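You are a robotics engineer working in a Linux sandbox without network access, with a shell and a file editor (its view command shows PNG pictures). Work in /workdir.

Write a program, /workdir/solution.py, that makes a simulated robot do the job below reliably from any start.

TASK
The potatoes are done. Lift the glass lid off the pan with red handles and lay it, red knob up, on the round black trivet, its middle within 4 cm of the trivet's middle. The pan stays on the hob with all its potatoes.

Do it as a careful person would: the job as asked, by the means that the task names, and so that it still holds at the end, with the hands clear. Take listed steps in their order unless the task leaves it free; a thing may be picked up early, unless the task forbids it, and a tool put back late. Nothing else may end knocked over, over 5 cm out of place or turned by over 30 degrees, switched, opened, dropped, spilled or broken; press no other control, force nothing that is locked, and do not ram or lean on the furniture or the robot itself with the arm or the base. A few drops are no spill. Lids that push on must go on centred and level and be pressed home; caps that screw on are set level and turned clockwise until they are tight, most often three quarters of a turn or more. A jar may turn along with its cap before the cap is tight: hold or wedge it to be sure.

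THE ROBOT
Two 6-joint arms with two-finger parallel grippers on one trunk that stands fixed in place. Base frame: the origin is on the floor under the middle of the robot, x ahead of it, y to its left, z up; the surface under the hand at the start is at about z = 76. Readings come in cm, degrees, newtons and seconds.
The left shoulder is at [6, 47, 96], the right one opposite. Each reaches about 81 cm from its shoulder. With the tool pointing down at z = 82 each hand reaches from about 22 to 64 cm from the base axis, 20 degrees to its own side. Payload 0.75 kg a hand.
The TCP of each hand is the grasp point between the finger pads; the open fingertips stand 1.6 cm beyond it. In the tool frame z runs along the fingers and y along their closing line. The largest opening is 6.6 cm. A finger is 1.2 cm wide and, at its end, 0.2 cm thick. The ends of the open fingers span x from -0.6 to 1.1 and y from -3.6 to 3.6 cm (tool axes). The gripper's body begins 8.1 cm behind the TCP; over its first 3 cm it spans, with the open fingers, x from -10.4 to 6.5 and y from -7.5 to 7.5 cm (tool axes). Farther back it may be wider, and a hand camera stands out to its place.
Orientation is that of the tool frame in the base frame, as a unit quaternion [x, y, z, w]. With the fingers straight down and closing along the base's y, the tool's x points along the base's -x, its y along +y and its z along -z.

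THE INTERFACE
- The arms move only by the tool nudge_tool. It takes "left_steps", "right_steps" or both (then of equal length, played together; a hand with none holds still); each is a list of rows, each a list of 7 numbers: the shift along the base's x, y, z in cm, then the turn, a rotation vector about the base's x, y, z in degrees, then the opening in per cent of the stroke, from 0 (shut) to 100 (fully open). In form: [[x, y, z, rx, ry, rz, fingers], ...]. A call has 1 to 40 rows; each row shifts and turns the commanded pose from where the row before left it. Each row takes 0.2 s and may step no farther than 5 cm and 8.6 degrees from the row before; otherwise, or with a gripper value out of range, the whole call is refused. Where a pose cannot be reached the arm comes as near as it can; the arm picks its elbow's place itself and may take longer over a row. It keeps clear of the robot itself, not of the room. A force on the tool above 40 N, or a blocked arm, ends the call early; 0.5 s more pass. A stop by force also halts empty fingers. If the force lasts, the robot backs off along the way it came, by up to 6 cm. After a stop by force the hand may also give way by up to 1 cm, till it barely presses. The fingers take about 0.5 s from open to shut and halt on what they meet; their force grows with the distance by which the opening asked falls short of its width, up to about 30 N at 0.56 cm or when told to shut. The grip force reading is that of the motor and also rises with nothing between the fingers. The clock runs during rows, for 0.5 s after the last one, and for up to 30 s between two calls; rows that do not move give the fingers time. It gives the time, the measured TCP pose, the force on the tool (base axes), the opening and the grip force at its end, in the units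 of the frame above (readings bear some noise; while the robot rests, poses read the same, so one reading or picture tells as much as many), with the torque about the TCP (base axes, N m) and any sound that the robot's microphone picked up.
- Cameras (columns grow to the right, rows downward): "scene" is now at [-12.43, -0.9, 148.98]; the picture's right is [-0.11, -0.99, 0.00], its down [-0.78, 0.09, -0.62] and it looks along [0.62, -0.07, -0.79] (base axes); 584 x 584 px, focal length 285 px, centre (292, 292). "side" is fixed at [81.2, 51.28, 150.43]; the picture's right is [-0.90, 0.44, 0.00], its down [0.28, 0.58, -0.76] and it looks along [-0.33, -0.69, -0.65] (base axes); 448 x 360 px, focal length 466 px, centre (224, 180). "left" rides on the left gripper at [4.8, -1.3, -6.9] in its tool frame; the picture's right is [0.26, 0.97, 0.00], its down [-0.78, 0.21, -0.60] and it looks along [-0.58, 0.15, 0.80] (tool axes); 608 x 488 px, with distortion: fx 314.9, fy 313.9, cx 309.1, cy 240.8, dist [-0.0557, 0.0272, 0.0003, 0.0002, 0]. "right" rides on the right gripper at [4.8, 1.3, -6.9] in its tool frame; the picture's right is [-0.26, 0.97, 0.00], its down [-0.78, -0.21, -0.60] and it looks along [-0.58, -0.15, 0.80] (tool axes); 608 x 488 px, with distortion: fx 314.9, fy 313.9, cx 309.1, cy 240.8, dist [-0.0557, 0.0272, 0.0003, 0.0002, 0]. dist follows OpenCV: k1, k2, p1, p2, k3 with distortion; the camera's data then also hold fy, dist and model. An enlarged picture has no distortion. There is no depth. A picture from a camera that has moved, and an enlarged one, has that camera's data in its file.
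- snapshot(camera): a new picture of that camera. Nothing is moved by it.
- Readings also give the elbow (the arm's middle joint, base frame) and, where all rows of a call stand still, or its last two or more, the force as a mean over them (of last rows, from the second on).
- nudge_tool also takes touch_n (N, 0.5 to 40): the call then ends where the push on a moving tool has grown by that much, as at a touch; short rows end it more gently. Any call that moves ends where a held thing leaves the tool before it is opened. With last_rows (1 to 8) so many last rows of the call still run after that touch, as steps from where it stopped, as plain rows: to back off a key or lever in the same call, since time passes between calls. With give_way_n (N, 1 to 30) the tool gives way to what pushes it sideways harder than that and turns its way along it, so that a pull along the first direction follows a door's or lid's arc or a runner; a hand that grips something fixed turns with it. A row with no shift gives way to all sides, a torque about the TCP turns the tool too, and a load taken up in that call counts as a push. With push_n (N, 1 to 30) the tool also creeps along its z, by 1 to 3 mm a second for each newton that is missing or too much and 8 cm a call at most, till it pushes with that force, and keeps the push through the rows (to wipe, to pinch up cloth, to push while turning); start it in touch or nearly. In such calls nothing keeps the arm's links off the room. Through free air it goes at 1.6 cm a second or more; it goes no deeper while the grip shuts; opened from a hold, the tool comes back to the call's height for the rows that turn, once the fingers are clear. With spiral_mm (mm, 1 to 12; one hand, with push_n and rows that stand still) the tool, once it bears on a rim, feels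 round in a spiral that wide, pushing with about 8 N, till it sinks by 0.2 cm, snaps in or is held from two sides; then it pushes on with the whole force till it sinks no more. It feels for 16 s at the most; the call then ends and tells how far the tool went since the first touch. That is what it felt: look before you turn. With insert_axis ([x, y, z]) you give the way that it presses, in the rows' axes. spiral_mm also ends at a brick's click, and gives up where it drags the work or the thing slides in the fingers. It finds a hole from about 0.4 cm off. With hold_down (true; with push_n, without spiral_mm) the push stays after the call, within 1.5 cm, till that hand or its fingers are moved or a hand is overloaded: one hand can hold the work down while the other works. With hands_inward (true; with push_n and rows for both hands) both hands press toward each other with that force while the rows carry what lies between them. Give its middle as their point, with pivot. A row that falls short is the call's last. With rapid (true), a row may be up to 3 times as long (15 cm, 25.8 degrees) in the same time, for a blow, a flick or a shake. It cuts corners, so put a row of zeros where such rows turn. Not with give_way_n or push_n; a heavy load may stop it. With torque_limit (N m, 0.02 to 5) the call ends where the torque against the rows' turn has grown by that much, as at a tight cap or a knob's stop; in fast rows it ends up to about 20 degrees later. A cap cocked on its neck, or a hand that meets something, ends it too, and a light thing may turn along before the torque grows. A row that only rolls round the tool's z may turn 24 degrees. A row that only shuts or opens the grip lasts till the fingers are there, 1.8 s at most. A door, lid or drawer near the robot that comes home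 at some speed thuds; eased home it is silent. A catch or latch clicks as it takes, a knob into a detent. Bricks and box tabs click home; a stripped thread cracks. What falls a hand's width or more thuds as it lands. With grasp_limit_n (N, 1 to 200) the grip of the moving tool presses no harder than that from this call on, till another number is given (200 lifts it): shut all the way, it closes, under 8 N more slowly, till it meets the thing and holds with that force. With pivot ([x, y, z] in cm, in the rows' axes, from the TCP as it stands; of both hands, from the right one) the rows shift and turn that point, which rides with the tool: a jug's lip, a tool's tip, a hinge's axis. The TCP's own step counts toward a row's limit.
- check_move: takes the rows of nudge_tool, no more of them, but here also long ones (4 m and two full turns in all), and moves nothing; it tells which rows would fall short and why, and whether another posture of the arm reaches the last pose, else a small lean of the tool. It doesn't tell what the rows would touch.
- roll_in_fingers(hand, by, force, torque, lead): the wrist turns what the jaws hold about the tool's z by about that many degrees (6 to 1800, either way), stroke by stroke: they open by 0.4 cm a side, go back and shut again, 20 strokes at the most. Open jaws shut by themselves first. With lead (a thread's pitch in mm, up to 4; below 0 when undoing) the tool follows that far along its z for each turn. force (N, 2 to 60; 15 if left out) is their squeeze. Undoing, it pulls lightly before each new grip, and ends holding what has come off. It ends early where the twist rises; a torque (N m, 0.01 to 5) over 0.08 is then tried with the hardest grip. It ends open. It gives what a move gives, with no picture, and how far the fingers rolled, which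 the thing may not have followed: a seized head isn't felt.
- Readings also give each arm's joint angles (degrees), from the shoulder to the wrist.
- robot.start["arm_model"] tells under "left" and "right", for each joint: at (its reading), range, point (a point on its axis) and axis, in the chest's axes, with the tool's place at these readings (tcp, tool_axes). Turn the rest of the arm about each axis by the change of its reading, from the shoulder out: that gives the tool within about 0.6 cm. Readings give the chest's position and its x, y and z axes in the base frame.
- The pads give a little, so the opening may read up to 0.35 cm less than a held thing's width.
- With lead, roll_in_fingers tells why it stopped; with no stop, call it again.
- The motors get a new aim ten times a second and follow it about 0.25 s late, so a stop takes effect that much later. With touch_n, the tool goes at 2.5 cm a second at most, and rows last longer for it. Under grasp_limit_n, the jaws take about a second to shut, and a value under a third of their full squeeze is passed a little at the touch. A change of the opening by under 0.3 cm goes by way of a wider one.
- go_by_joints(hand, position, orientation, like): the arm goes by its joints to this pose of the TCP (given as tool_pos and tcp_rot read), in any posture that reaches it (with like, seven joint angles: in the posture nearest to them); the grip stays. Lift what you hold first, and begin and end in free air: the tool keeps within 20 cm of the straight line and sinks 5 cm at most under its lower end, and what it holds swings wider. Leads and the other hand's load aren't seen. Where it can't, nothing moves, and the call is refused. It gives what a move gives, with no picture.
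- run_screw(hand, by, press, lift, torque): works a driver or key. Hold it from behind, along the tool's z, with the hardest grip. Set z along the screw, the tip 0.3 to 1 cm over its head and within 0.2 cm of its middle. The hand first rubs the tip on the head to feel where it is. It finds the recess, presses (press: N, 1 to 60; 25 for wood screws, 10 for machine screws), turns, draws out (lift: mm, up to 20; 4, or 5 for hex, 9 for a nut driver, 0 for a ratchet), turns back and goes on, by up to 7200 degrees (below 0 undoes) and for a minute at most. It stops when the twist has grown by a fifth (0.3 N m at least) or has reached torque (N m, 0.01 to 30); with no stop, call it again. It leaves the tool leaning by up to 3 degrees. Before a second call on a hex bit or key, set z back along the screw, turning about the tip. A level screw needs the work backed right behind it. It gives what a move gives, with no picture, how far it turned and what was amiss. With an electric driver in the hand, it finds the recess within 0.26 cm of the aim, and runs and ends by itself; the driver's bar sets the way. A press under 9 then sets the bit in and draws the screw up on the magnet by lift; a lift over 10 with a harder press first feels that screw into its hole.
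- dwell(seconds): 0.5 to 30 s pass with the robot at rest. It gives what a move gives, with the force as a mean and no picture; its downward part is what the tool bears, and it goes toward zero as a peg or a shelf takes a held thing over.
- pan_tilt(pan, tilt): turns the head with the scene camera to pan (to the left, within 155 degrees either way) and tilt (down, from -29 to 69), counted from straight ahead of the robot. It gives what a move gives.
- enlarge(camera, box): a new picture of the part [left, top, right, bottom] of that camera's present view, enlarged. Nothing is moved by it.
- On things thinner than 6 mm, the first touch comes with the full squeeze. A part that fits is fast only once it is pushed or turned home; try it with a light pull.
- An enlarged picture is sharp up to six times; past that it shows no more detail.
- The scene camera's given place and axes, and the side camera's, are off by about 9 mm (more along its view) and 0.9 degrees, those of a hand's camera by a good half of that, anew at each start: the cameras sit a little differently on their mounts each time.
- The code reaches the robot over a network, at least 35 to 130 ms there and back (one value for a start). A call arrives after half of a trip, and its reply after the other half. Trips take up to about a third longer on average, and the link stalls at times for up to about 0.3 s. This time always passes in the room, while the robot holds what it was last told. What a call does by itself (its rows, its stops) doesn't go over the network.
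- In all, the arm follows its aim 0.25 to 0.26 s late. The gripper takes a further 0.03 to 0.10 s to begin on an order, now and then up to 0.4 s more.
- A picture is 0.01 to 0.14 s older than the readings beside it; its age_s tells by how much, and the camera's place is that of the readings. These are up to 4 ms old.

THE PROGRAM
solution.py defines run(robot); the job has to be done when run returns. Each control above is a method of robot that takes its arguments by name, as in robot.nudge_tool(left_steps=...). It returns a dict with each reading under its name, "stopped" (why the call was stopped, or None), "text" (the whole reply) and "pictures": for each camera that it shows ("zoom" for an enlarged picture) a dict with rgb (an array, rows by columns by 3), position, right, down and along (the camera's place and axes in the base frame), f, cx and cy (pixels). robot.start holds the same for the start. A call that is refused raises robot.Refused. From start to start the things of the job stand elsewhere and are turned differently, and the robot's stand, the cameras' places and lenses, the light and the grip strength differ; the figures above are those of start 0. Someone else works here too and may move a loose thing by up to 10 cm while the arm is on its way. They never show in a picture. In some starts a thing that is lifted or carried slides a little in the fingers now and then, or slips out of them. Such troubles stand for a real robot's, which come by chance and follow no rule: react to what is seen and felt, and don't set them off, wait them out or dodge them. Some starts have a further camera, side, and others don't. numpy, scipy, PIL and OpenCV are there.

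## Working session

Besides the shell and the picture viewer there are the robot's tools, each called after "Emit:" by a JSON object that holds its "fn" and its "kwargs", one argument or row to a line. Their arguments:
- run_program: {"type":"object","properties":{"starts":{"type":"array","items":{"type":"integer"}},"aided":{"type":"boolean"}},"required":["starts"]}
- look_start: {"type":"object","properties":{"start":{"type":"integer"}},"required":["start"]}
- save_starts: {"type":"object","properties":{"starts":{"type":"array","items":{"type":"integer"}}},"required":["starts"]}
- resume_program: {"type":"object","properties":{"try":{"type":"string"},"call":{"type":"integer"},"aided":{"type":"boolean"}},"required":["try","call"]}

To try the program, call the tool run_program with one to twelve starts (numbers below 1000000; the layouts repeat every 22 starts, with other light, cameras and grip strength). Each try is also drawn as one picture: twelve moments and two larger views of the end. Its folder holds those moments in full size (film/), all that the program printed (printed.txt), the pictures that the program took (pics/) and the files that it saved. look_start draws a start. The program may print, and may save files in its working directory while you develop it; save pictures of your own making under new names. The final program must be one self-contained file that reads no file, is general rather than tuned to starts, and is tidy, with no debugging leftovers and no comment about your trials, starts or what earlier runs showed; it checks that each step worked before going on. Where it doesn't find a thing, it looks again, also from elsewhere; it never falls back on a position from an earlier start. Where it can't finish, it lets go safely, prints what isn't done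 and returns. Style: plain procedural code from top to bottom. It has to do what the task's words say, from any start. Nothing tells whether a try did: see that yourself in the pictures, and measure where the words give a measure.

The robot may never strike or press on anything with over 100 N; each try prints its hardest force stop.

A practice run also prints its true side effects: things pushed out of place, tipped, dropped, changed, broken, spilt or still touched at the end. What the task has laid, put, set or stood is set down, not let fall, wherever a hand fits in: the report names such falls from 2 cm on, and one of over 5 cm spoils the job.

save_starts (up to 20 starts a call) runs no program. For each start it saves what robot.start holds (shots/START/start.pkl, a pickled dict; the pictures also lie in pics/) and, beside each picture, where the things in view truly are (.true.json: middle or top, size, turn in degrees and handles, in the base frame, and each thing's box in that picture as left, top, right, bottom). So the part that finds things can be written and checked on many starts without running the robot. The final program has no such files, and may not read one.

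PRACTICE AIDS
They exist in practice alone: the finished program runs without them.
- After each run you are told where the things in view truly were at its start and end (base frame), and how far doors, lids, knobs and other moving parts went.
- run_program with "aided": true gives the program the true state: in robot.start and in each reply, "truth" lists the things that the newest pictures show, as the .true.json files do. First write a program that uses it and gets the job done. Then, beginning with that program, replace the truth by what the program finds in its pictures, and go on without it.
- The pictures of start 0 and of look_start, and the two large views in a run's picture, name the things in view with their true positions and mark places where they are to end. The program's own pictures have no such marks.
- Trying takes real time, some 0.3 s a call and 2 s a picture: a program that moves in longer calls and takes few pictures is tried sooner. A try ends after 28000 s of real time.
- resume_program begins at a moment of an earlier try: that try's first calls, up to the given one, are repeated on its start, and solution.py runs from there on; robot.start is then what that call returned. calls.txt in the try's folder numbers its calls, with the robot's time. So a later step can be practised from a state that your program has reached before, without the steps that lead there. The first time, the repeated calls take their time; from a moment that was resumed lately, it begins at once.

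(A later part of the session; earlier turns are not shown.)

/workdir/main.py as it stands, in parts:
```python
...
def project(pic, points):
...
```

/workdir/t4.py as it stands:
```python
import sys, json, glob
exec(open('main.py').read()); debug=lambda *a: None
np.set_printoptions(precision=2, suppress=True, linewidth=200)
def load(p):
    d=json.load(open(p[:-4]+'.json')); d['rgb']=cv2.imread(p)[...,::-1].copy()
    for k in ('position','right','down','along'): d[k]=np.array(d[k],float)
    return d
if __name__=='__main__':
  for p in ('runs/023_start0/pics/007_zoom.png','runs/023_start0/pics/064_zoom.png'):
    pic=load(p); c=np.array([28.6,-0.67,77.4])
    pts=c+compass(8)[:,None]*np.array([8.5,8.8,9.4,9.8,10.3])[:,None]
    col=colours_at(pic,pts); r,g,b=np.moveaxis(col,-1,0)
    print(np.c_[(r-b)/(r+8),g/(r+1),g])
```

View /workdir/runs/047_start120/film.png

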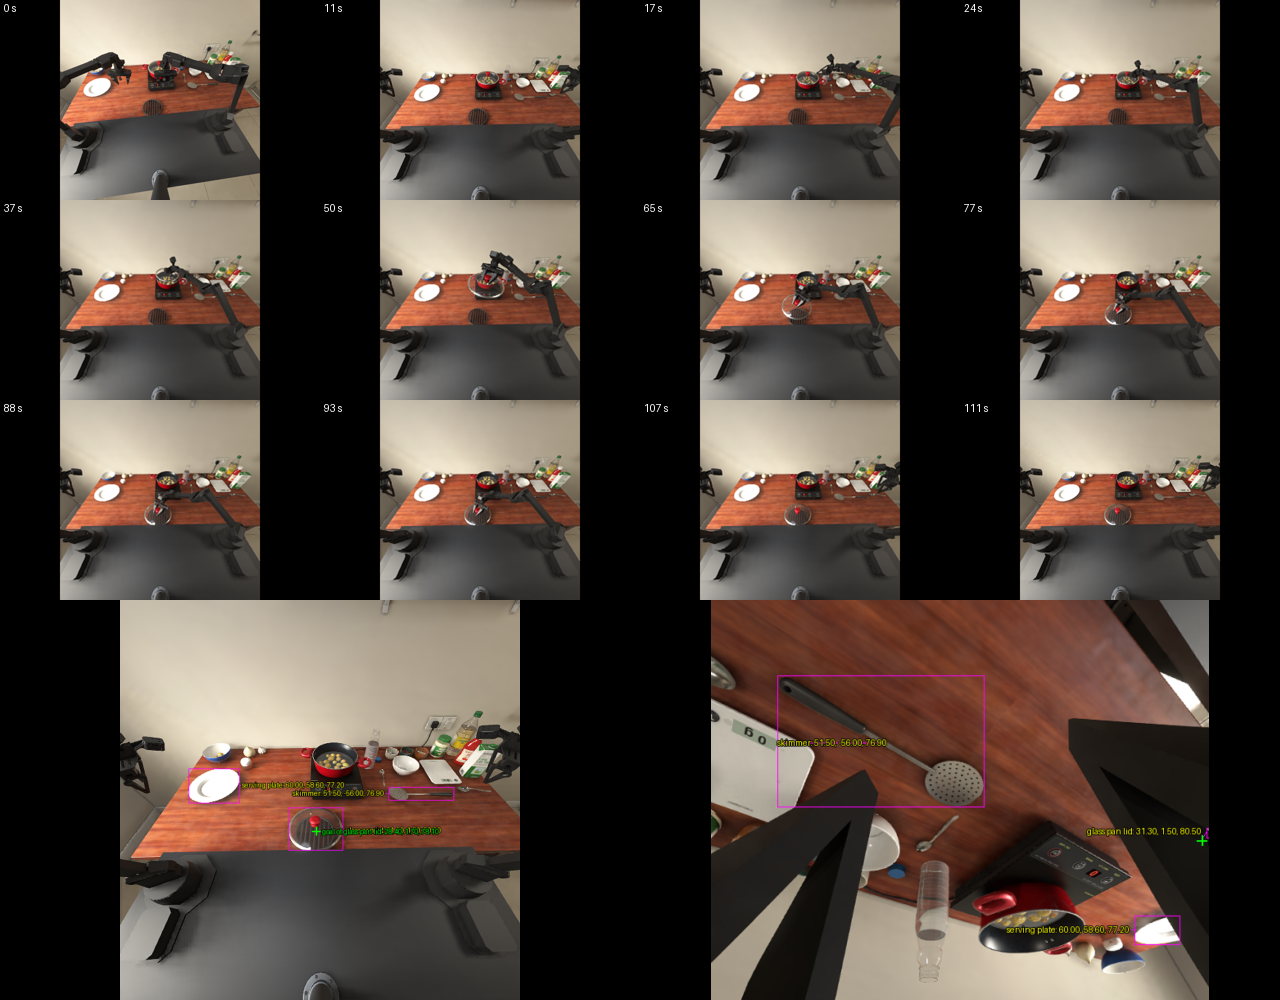

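Emit:
{"fn": "run_program", "kwargs": {
  "starts": [121,122,123,124,125,126,127,128,129,130,131]
}}

```text
start 121: the program ran to its end; ended at 94 s after 52 calls; force stops 0; side effects: none; picture: runs/048_start121/film.png
truly, at the start (base frame, cm): glass pan lid middle [69.7, -9.7, 93.0], turned -90.0 degrees; trivet middle [30.7, -12.1, 76.9], turned 81.0 degrees; less heat key middle [51.5, 0.0, 82.2], slid to -0.0 (shut 0.0, open 0.2); more heat key middle [51.4, -11.0, 82.2], slid to -0.0 (shut 0.0, open 0.2); hob power key middle [51.3, -19.3, 82.2], slid to -0.0 (shut 0.0, open 0.2); skimmer middle [51.5, -56.0, 76.9], turned 88.0 degrees; teaspoon middle [65.5, -39.0, 76.7], turned -6.0 degrees; induction hob middle [65.0, -9.9, 79.1], turned -90.0 degrees; two-handled pan middle [69.7, -9.7, 86.2], turned -107.0 degrees; sauce bowl middle [71.0, -52.5, 79.4], turned -90.0 degrees; clear water bottle middle [77.2, -32.2, 88.1], turned -90.0 degrees
truly, at the end (base frame, cm): glass pan lid middle [31.6, -11.9, 79.8], turned 24.0 degrees; trivet middle [30.7, -12.1, 76.9], turned 81.0 degrees; skimmer middle [51.5, -56.0, 76.9], turned 88.0 degrees; serving plate middle [60.0, 47.9, 77.2], turned -90.0 degrees
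truly, parts that move: less heat key slides from 0 (shut) to 2 (open) mm: -0 at the start, -0 to -0 on the way, -0 at the end; more heat key slides from 0 (shut) to 2 (open) mm: -0 at the start, -0 to -0 on the way, -0 at the end; hob power key slides from 0 (shut) to 2 (open) mm: -0 at the start, -0 to -0 on the way, -0 at the end; dial turns from 0 (shut) to 355 (open) degrees: 0 at the start, 0 to 0 on the way, 0 at the end
Done: the lid lies on the trivet.

start 122: the program ran to its end; ended at 92 s after 50 calls; force stops 0; side effects: none; picture: runs/048_start122/film.png
truly, at the start (base frame, cm): glass pan lid middle [74.7, -14.7, 93.0], turned -90.0 degrees; trivet middle [39.4, -20.6, 76.9], turned -74.0 degrees; less heat key middle [56.5, -5.0, 82.2], slid to -0.0 (shut 0.0, open 0.2); more heat key middle [56.4, -16.0, 82.2], slid to -0.0 (shut 0.0, open 0.2); hob power key middle [56.3, -24.3, 82.2], slid to -0.0 (shut 0.0, open 0.2); skimmer middle [56.5, -61.0, 76.9], turned 88.0 degrees; right table drawer middle [44.9, -65.0, 66.1], slid to 0.0 (shut 0.0, open 32.0)
truly, at the end (base frame, cm): glass pan lid middle [39.1, -20.2, 79.7], turned 14.0 degrees; trivet middle [39.4, -20.6, 76.9], turned -74.0 degrees; skimmer middle [56.5, -61.0, 76.9], turned 88.0 degrees; right table drawer middle [44.9, -65.0, 66.1], slid to 0.0 (shut 0.0, open 32.0)
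truly, parts that move: less heat key slides from 0 (shut) to 2 (open) mm: -0 at the start, -0 to -0 on the way, -0 at the end; more heat key slides from 0 (shut) to 2 (open) mm: -0 at the start, -0 to -0 on the way, -0 at the end; hob power key slides from 0 (shut) to 2 (open) mm: -0 at the start, -0 to -0 on the way, -0 at the end; right table drawer slides from 0 (shut) to 320 (open) mm: 0 at the start, 0 to 0 on the way, 0 at the end; dial turns from 0 (shut) to 355 (open) degrees: 0 at the start, 0 to 0 on the way, 0 at the end
Done: the lid lies on the trivet.

start 123: the program ran to its end; ended at 72 s after 50 calls; force stops 0; side effects: none; picture: runs/048_start123/film.png
truly, at the start (base frame, cm): glass pan lid middle [59.7, 46.0, 93.0], turned -45.0 degrees; trivet middle [40.5, 6.4, 76.9], turned 6.0 degrees; dial middle [31.0, 85.2, 80.8], turned to 0.0 degrees (shut 0.0, open 355.0); kitchen timer middle [31.0, 85.2, 77.7], turned -33.0 degrees; onion middle [39.0, 95.3, 79.9], turned -5.0 degrees; serving plate middle [9.0, 82.9, 77.2], turned -45.0 degrees; garlic bulb middle [46.8, 92.5, 78.6], turned -35.0 degrees; potato bowl middle [23.1, 106.3, 79.5], turned -45.0 degrees; spare potato middle [20.5, 106.4, 78.1], turned 15.0 degrees; spare potato middle [24.4, 107.5, 78.2], turned -45.0 degrees; less heat key middle [39.9, 39.9, 82.2], slid to -0.0 (shut 0.0, open 0.2); hob power key middle [53.5, 26.2, 82.2], slid to -0.0 (shut 0.0, open 0.2); two-handled pan middle [59.7, 46.0, 86.2], turned -62.0 degrees; more heat key middle [47.7, 32.1, 82.2], slid to -0.0 (shut 0.0, open 0.2); right table drawer middle [74.2, -10.7, 66.1], slid to 0.0 (shut 0.0, open 32.0); skimmer middle [79.5, 0.4, 76.9], turned 133.0 degrees
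truly, at the end (base frame, cm): glass pan lid middle [40.2, 6.4, 79.7], turned -96.0 degrees; trivet middle [40.5, 6.4, 76.9], turned 6.0 degrees; less heat key middle [39.9, 39.9, 82.2], slid to -0.0 (shut 0.0, open 0.2); baby potato middle [55.3, 47.1, 84.2], turned 25.0 degrees; baby potato middle [57.1, 50.0, 83.9], turned -13.0 degrees; two-handled pan middle [59.9, 46.0, 86.2], turned -62.0 degrees; baby potato middle [57.9, 42.3, 83.9], turned -45.0 degrees; baby potato middle [61.7, 50.2, 84.1], turned -10.0 degrees; dial middle [31.0, 85.2, 80.8], turned to 0.0 degrees (shut 0.0, open 355.0); more heat key middle [47.7, 32.1, 82.2], slid to -0.0 (shut 0.0, open 0.2); induction hob middle [56.5, 42.5, 79.1], turned -45.0 degrees; kitchen timer middle [31.0, 85.2, 77.7], turned -33.0 degrees; baby potato middle [64.8, 46.8, 84.0], turned 5.0 degrees; baby potato middle [63.4, 40.1, 84.0], turned -70.0 degrees; baby potato middle [65.0, 43.3, 83.9], turned -30.0 degrees
truly, parts that move: dial turns from 0 (shut) to 355 (open) degrees: 0 at the start, 0 to 0 on the way, 0 at the end; less heat key slides from 0 (shut) to 2 (open) mm: -0 at the start, -0 to -0 on the way, -0 at the end; hob power key slides from 0 (shut) to 2 (open) mm: -0 at the start, -0 to -0 on the way, -0 at the end; more heat key slides from 0 (shut) to 2 (open) mm: -0 at the start, -0 to -0 on the way, -0 at the end; right table drawer slides from 0 (shut) to 320 (open) mm: 0 at the start, 0 to 0 on the way, 0 at the end
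Done: the lid lies on the trivet.

start 124: the program ran to its end; ended at 85 s after 52 calls; force stops 0; side effects: none; picture: runs/048_start124/film.png
truly, at the start (base frame, cm): glass pan lid middle [69.7, -14.7, 93.0], turned -90.0 degrees; trivet middle [28.2, -29.0, 76.9], turned -108.0 degrees; less heat key middle [51.5, -5.0, 82.2], slid to -0.0 (shut 0.0, open 0.2); hob power key middle [51.3, -24.3, 82.2], slid to -0.0 (shut 0.0, open 0.2); more heat key middle [51.4, -16.0, 82.2], slid to -0.0 (shut 0.0, open 0.2); skimmer middle [51.5, -61.0, 76.9], turned 88.0 degrees; induction hob middle [65.0, -14.9, 79.1], turned -90.0 degrees; teaspoon middle [65.5, -44.0, 76.7], turned -6.0 degrees; two-handled pan middle [69.7, -14.7, 86.2], turned -107.0 degrees; clear water bottle middle [77.2, -37.2, 88.1], turned -90.0 degrees
truly, at the end (base frame, cm): glass pan lid middle [31.4, -29.0, 80.5], turned -14.0 degrees; trivet middle [28.2, -29.0, 76.9], turned -108.0 degrees; skimmer middle [51.5, -61.0, 76.9], turned 88.0 degrees; serving plate middle [60.0, 45.5, 77.2], turned -90.0 degrees
truly, parts that move: less heat key slides from 0 (shut) to 2 (open) mm: -0 at the start, -0 to -0 on the way, -0 at the end; hob power key slides from 0 (shut) to 2 (open) mm: -0 at the start, -0 to -0 on the way, -0 at the end; more heat key slides from 0 (shut) to 2 (open) mm: -0 at the start, -0 to -0 on the way, -0 at the end
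Done: the lid lies on the trivet.

start 125: the program ran to its end; ended at 95 s after 54 calls; force stops 0; side effects: none; picture: runs/048_start125/film.png
truly, at the start (base frame, cm): glass pan lid middle [69.7, -9.7, 93.0], turned -90.0 degrees; trivet middle [29.4, -6.3, 76.9], turned -49.0 degrees; less heat key middle [51.5, 0.0, 82.2], slid to -0.0 (shut 0.0, open 0.2); more heat key middle [51.4, -11.0, 82.2], slid to -0.0 (shut 0.0, open 0.2); induction hob middle [65.0, -9.9, 79.1], turned -90.0 degrees; two-handled pan middle [69.8, -9.7, 86.2], turned -107.0 degrees; skimmer middle [51.5, -56.0, 76.9], turned 88.0 degrees; teaspoon middle [65.5, -39.0, 76.7], turned -6.0 degrees; clear water bottle middle [77.2, -32.2, 88.1], turned -90.0 degrees; sauce bowl middle [71.0, -52.5, 79.4], turned -90.0 degrees
truly, at the end (base frame, cm): glass pan lid middle [31.8, -5.9, 80.0], turned 28.0 degrees; trivet middle [29.5, -6.3, 76.9], turned -49.0 degrees; skimmer middle [51.5, -56.0, 76.9], turned 88.0 degrees; serving plate middle [60.0, 59.9, 77.2], turned -90.0 degrees
truly, parts that move: less heat key slides from 0 (shut) to 2 (open) mm: -0 at the start, -0 to -0 on the way, -0 at the end; more heat key slides from 0 (shut) to 2 (open) mm: -0 at the start, -0 to -0 on the way, -0 at the end; hob power key slides from 0 (shut) to 2 (open) mm: -0 at the start, -0 to -0 on the way, -0 at the end
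Done: the lid lies on the trivet.

start 126: the program ran to its end; ended at 92 s after 54 calls; force stops 1, the hardest at 40 N; side effects: none; picture: runs/048_start126/film.png
truly, at the start (base frame, cm): glass pan lid middle [69.7, -9.7, 93.0], turned -90.0 degrees; trivet middle [29.8, -14.3, 76.9], turned 10.0 degrees; less heat key middle [51.5, 0.0, 82.2], slid to -0.0 (shut 0.0, open 0.2); more heat key middle [51.4, -11.0, 82.2], slid to -0.0 (shut 0.0, open 0.2); skimmer middle [51.5, -56.0, 76.9], turned 88.0 degrees; hob power key middle [51.3, -19.3, 82.2], slid to -0.0 (shut 0.0, open 0.2); teaspoon middle [65.5, -39.0, 76.7], turned -6.0 degrees; induction hob middle [65.0, -9.9, 79.1], turned -90.0 degrees; sauce bowl middle [71.0, -52.5, 79.4], turned -90.0 degrees; two-handled pan middle [69.7, -9.7, 86.2], turned -107.0 degrees; clear water bottle middle [77.2, -32.2, 88.1], turned -90.0 degrees
truly, at the end (base frame, cm): glass pan lid middle [31.7, -14.5, 79.9], turned 23.0 degrees; trivet middle [29.8, -14.3, 76.9], turned 10.0 degrees; skimmer middle [51.5, -56.0, 76.9], turned 88.0 degrees; serving plate middle [60.0, 48.3, 77.2], turned -90.0 degrees
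truly, parts that move: less heat key slides from 0 (shut) to 2 (open) mm: -0 at the start, -0 to -0 on the way, -0 at the end; more heat key slides from 0 (shut) to 2 (open) mm: -0 at the start, -0 to -0 on the way, -0 at the end; hob power key slides from 0 (shut) to 2 (open) mm: -0 at the start, -0 to -0 on the way, -0 at the end
Done: the lid lies on the trivet.

start 127: the program ran to its end; ended at 79 s after 48 calls; force stops 0; side effects: none; picture: runs/048_start127/film.png
truly, at the start (base frame, cm): glass pan lid middle [69.7, -14.7, 93.0], turned -90.0 degrees; trivet middle [34.5, -5.0, 76.9], turned 84.0 degrees; hob power key middle [51.3, -24.3, 82.2], slid to -0.0 (shut 0.0, open 0.2); more heat key middle [51.4, -16.0, 82.2], slid to -0.0 (shut 0.0, open 0.2); less heat key middle [51.5, -5.0, 82.2], slid to -0.0 (shut 0.0, open 0.2); induction hob middle [65.0, -14.9, 79.1], turned -90.0 degrees; two-handled pan middle [69.8, -14.7, 86.2], turned -107.0 degrees; teaspoon middle [65.5, -44.0, 76.7], turned -6.0 degrees; clear water bottle middle [77.2, -37.2, 88.1], turned -90.0 degrees; skimmer middle [51.5, -61.0, 76.9], turned 88.0 degrees
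truly, at the end (base frame, cm): glass pan lid middle [33.2, -5.2, 79.8], turned 22.0 degrees; trivet middle [34.5, -5.0, 76.9], turned 84.0 degrees; skimmer middle [51.5, -61.0, 76.9], turned 88.0 degrees; serving plate middle [60.0, 48.7, 77.2], turned -90.0 degrees
truly, parts that move: hob power key slides from 0 (shut) to 2 (open) mm: -0 at the start, -0 to -0 on the way, -0 at the end; more heat key slides from 0 (shut) to 2 (open) mm: -0 at the start, -0 to -0 on the way, -0 at the end; less heat key slides from 0 (shut) to 2 (open) mm: -0 at the start, -0 to -0 on the way, -0 at the end
Done: the lid lies on the trivet.

start 128: the program ran to its end; ended at 88 s after 51 calls; force stops 1, the hardest at 40 N; side effects: none; picture: runs/048_start128/film.png
truly, at the start (base frame, cm): glass pan lid middle [69.7, -9.7, 93.0], turned -90.0 degrees; trivet middle [30.4, -6.2, 76.9], turned 2.0 degrees; hob power key middle [51.3, -19.3, 82.2], slid to -0.0 (shut 0.0, open 0.2); more heat key middle [51.4, -11.0, 82.2], slid to -0.0 (shut 0.0, open 0.2); teaspoon middle [65.5, -39.0, 76.7], turned -6.0 degrees; less heat key middle [51.5, 0.0, 82.2], slid to -0.0 (shut 0.0, open 0.2); induction hob middle [65.0, -9.9, 79.1], turned -90.0 degrees; skimmer middle [51.5, -56.0, 76.9], turned 88.0 degrees; two-handled pan middle [69.7, -9.7, 86.2], turned -107.0 degrees; clear water bottle middle [77.2, -32.2, 88.1], turned -90.0 degrees; sauce bowl middle [71.0, -52.5, 79.4], turned -90.0 degrees
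truly, at the end (base frame, cm): glass pan lid middle [32.0, -6.3, 79.9], turned 30.0 degrees; trivet middle [30.4, -6.2, 76.9], turned 2.0 degrees; skimmer middle [51.5, -56.0, 76.9], turned 88.0 degrees; serving plate middle [60.0, 66.6, 77.2], turned -90.0 degrees
truly, parts that move: hob power key slides from 0 (shut) to 2 (open) mm: -0 at the start, -0 to -0 on the way, -0 at the end; more heat key slides from 0 (shut) to 2 (open) mm: -0 at the start, -0 to -0 on the way, -0 at the end; less heat key slides from 0 (shut) to 2 (open) mm: -0 at the start, -0 to -0 on the way, -0 at the end
Done: the lid lies on the trivet.

start 129: the program ran to its end; ended at 79 s after 48 calls; force stops 0; side effects: none; picture: runs/048_start129/film.png
truly, at the start (base frame, cm): glass pan lid middle [69.7, -14.7, 93.0], turned -90.0 degrees; trivet middle [28.7, -10.3, 76.9], turned 49.0 degrees; less heat key middle [51.5, -5.0, 82.2], slid to -0.0 (shut 0.0, open 0.2); hob power key middle [51.3, -24.3, 82.2], slid to -0.0 (shut 0.0, open 0.2); more heat key middle [51.4, -16.0, 82.2], slid to -0.0 (shut 0.0, open 0.2); skimmer middle [51.5, -61.0, 76.9], turned 88.0 degrees; teaspoon middle [65.5, -44.0, 76.7], turned -6.0 degrees; clear water bottle middle [77.2, -37.2, 88.1], turned -90.0 degrees; induction hob middle [65.0, -14.9, 79.1], turned -90.0 degrees; sauce bowl middle [71.0, -57.5, 79.4], turned -90.0 degrees; two-handled pan middle [69.7, -14.7, 86.2], turned -107.0 degrees
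truly, at the end (base frame, cm): glass pan lid middle [31.7, -9.7, 80.5], turned 23.0 degrees; trivet middle [28.7, -10.3, 76.9], turned 49.0 degrees; skimmer middle [51.5, -61.0, 76.9], turned 88.0 degrees; serving plate middle [60.0, 44.1, 77.2], turned -90.0 degrees
truly, parts that move: less heat key slides from 0 (shut) to 2 (open) mm: -0 at the start, -0 to -0 on the way, -0 at the end; hob power key slides from 0 (shut) to 2 (open) mm: -0 at the start, -0 to -0 on the way, -0 at the end; more heat key slides from 0 (shut) to 2 (open) mm: -0 at the start, -0 to -0 on the way, -0 at the end
Done: the lid lies on the trivet.

start 130: the program ran to its end; ended at 111 s after 62 calls; force stops 1, the hardest at 40 N; side effects: none; picture: runs/048_start130/film.png
truly, at the start (base frame, cm): glass pan lid middle [69.7, -9.7, 93.0], turned -90.0 degrees; trivet middle [28.6, -20.7, 76.9], turned 158.0 degrees; less heat key middle [51.5, 0.0, 82.2], slid to -0.0 (shut 0.0, open 0.2); more heat key middle [51.4, -11.0, 82.2], slid to -0.0 (shut 0.0, open 0.2); skimmer middle [51.5, -56.0, 76.9], turned 88.0 degrees; hob power key middle [51.3, -19.3, 82.2], slid to -0.0 (shut 0.0, open 0.2); induction hob middle [65.0, -9.9, 79.1], turned -90.0 degrees; teaspoon middle [65.5, -39.0, 76.7], turned -6.0 degrees; two-handled pan middle [69.8, -9.7, 86.2], turned -107.0 degrees; sauce bowl middle [71.0, -52.5, 79.4], turned -90.0 degrees
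truly, at the end (base frame, cm): glass pan lid middle [31.3, -20.7, 80.5], turned 21.0 degrees; trivet middle [28.7, -20.8, 76.9], turned 158.0 degrees; skimmer middle [51.5, -56.0, 76.9], turned 88.0 degrees; serving plate middle [60.0, 50.9, 77.2], turned -90.0 degrees
truly, parts that move: less heat key slides from 0 (shut) to 2 (open) mm: -0 at the start, -0 to -0 on the way, -0 at the end; more heat key slides from 0 (shut) to 2 (open) mm: -0 at the start, -0 to -0 on the way, -0 at the end; hob power key slides from 0 (shut) to 2 (open) mm: -0 at the start, -0 to -0 on the way, -0 at the end
Done: the lid lies on the trivet.

start 131: the program ran to its end; ended at 99 s after 59 calls; force stops 0; side effects: none; picture: runs/048_start131/film.png
truly, at the start (base frame, cm): glass pan lid middle [69.7, -9.7, 93.0], turned -90.0 degrees; trivet middle [29.2, 1.4, 76.9], turned 26.0 degrees; more heat key middle [51.4, -11.0, 82.2], slid to -0.0 (shut 0.0, open 0.2); hob power key middle [51.3, -19.3, 82.2], slid to -0.0 (shut 0.0, open 0.2); less heat key middle [51.5, 0.0, 82.2], slid to -0.0 (shut 0.0, open 0.2); induction hob middle [65.0, -9.9, 79.1], turned -90.0 degrees; two-handled pan middle [69.8, -9.7, 86.2], turned -107.0 degrees; teaspoon middle [65.5, -39.0, 76.7], turned -6.0 degrees; clear water bottle middle [77.2, -32.2, 88.1], turned -90.0 degrees
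truly, at the end (base frame, cm): glass pan lid middle [30.9, 1.7, 79.9], turned 18.0 degrees; trivet middle [29.2, 1.4, 76.9], turned 26.0 degrees; skimmer middle [51.5, -56.0, 76.9], turned 88.0 degrees; serving plate middle [60.0, 65.5, 77.2], turned -90.0 degrees
truly, parts that move: more heat key slides from 0 (shut) to 2 (open) mm: -0 at the start, -0 to -0 on the way, -0 at the end; hob power key slides from 0 (shut) to 2 (open) mm: -0 at the start, -0 to -0 on the way, -0 at the end; less heat key slides from 0 (shut) to 2 (open) mm: -0 at the start, -0 to -0 on the way, -0 at the end
Done: the lid lies on the trivet.
```

```bash
cd /workdir && ls shots/*/pics/000_side.png | tr '\n' ' ' | sed 's#/pics/000_side.png##g; s#shots/##g'; cat > t16.py <<'E'
from t4 import *
ims=[]
for n in (14,19,10,20,13,1):
    p=f'shots/{n}/pics/000_side.png'
    try: pic=load(p)
    except Exception: continue
    im=cv2.resize(pic['rgb'][...,::-1],None,fx=2,fy=2,interpolation=cv2.INTER_CUBIC)
    im=np.clip(255*(im/255.)**0.6,0,255).astype(np.uint8)
    for z,c in ((83.4,(0,255,0)),(76,(255,255,0))):
        for q in project(pic,np.c_[np.full(9,17.5),np.arange(-40,41,10.),np.full(9,z)]): cv2.circle(im,tuple(((q+.5)*2).astype(int)),2,c,-1)
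    print(n,pic['position']); ims.append(im)
cv2.imwrite('m.png',np.hstack(ims[:2]))
E
python t16.py
```

```text
0 1 10 11 12 13 14 15 16 17 18 19 2 20 21 22 23 24 25 26 27 28 29 3 30 31 32 33 34 35 36 37 38 39 4 5 6 7 8 9 14 [ 76.43 -68.81 152.6 ]
19 [ 83.88  20.2  158.38]
10 [ 86.27  58.34 135.88]
20 [ 81.52  37.64 142.81]
13 [100.81   7.33 145.82]
1 [ 62.69  51.98 161.  ]
```

View /workdir/m.png

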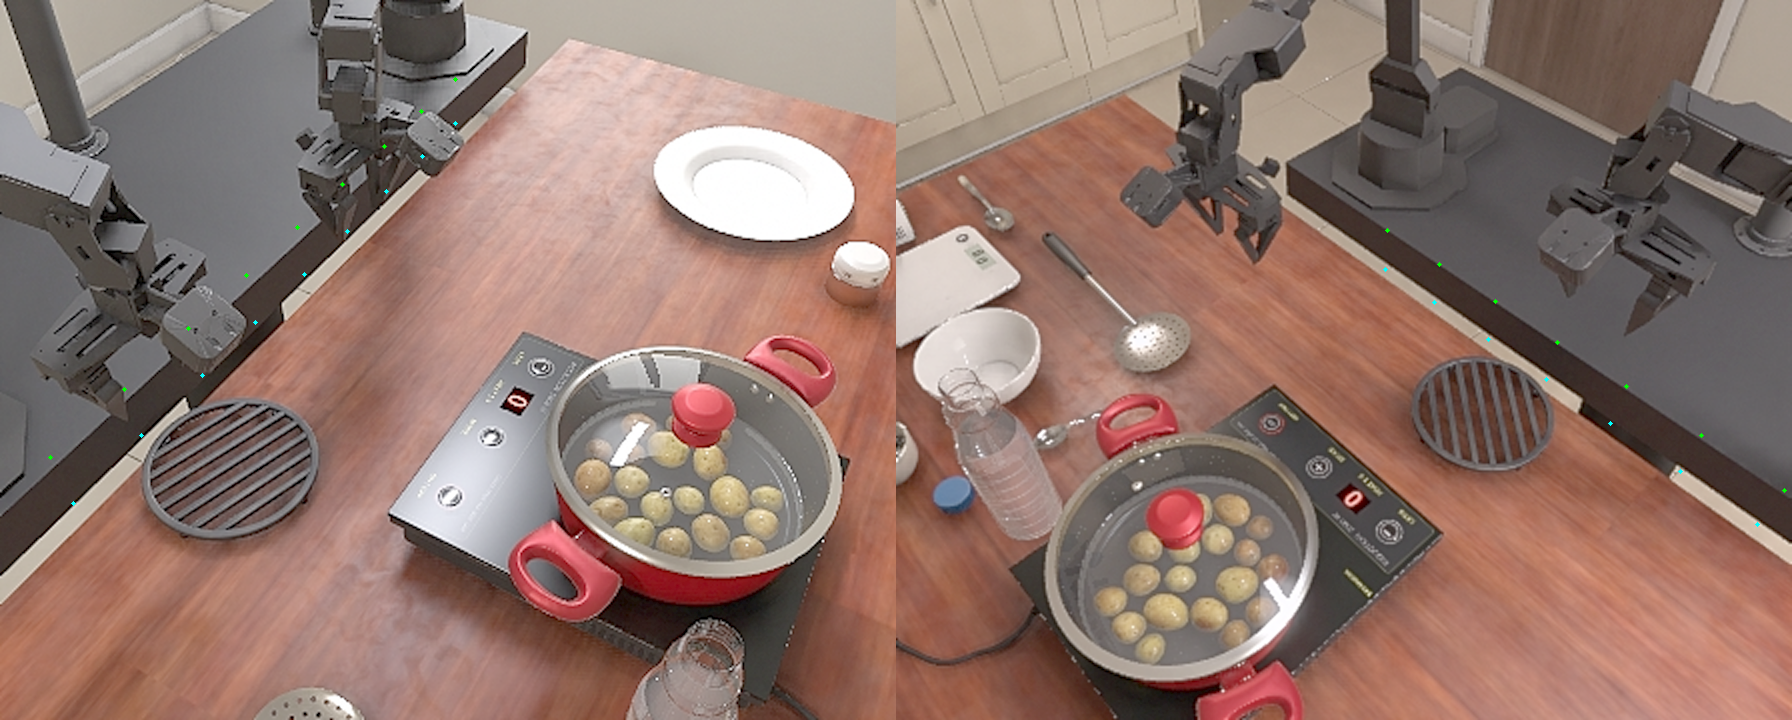

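```bash
cd /workdir && cmp solution.py final_v1.py && cmp solution.py runs/048_start131/solution.py && echo same; python - <<'E'
import cv2,glob,numpy as np
tiles=[]
for d in sorted(glob.glob('runs/04[78]_start*')):
    im=cv2.imread(sorted(glob.glob(d+'/film/*.png')+glob.glob(d+'/film/*.jpg'))[-1]) if False else cv2.imread(sorted(glob.glob(d+'/pics/*_scene.png'))[-1])
    x=150 if d.endswith('123') else 215
    t=cv2.resize(im[165:385,x:x+220],(250,250),interpolation=cv2.INTER_CUBIC)
    cv2.putText(t,d[-3:],(4,18),0,0.6,(255,0,0),2); tiles.append(t)
tiles+=[np.zeros_like(tiles[0])]*(24-len(tiles))
cv2.imwrite('m.png',np.vstack([np.hstack(tiles[i:i+6]) for i in range(0,24,6)]))
E
cat runs/04[78]_start*/printed.txt | sort | uniq -c
```

```text
same
     22 Done: the lid lies on the trivet.
```

View /workdir/m.png

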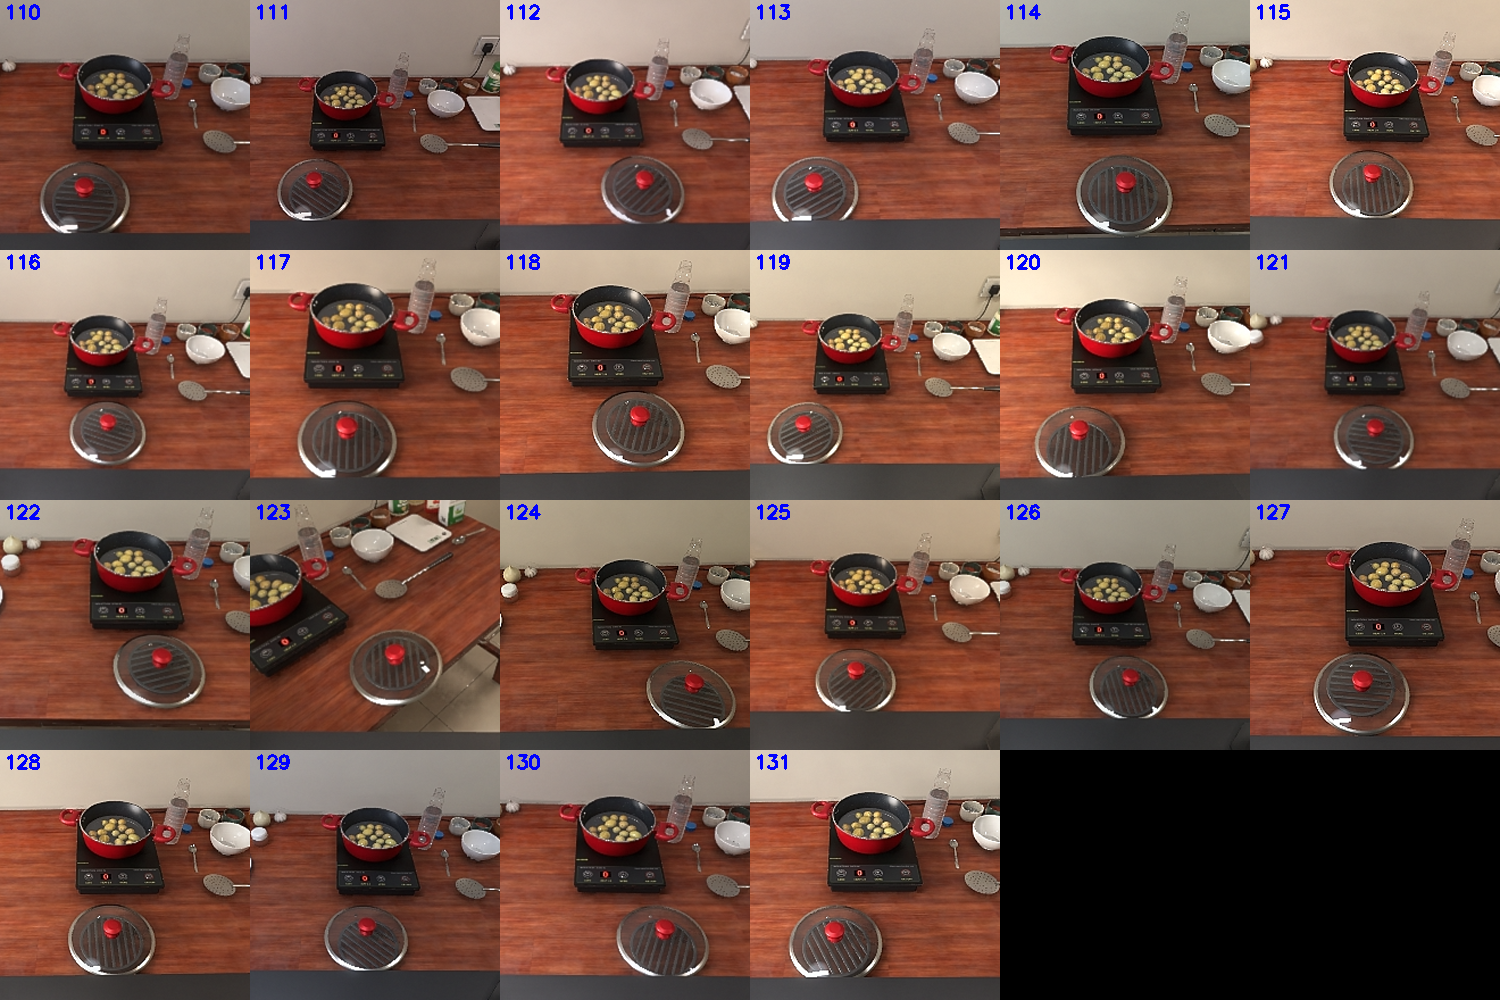

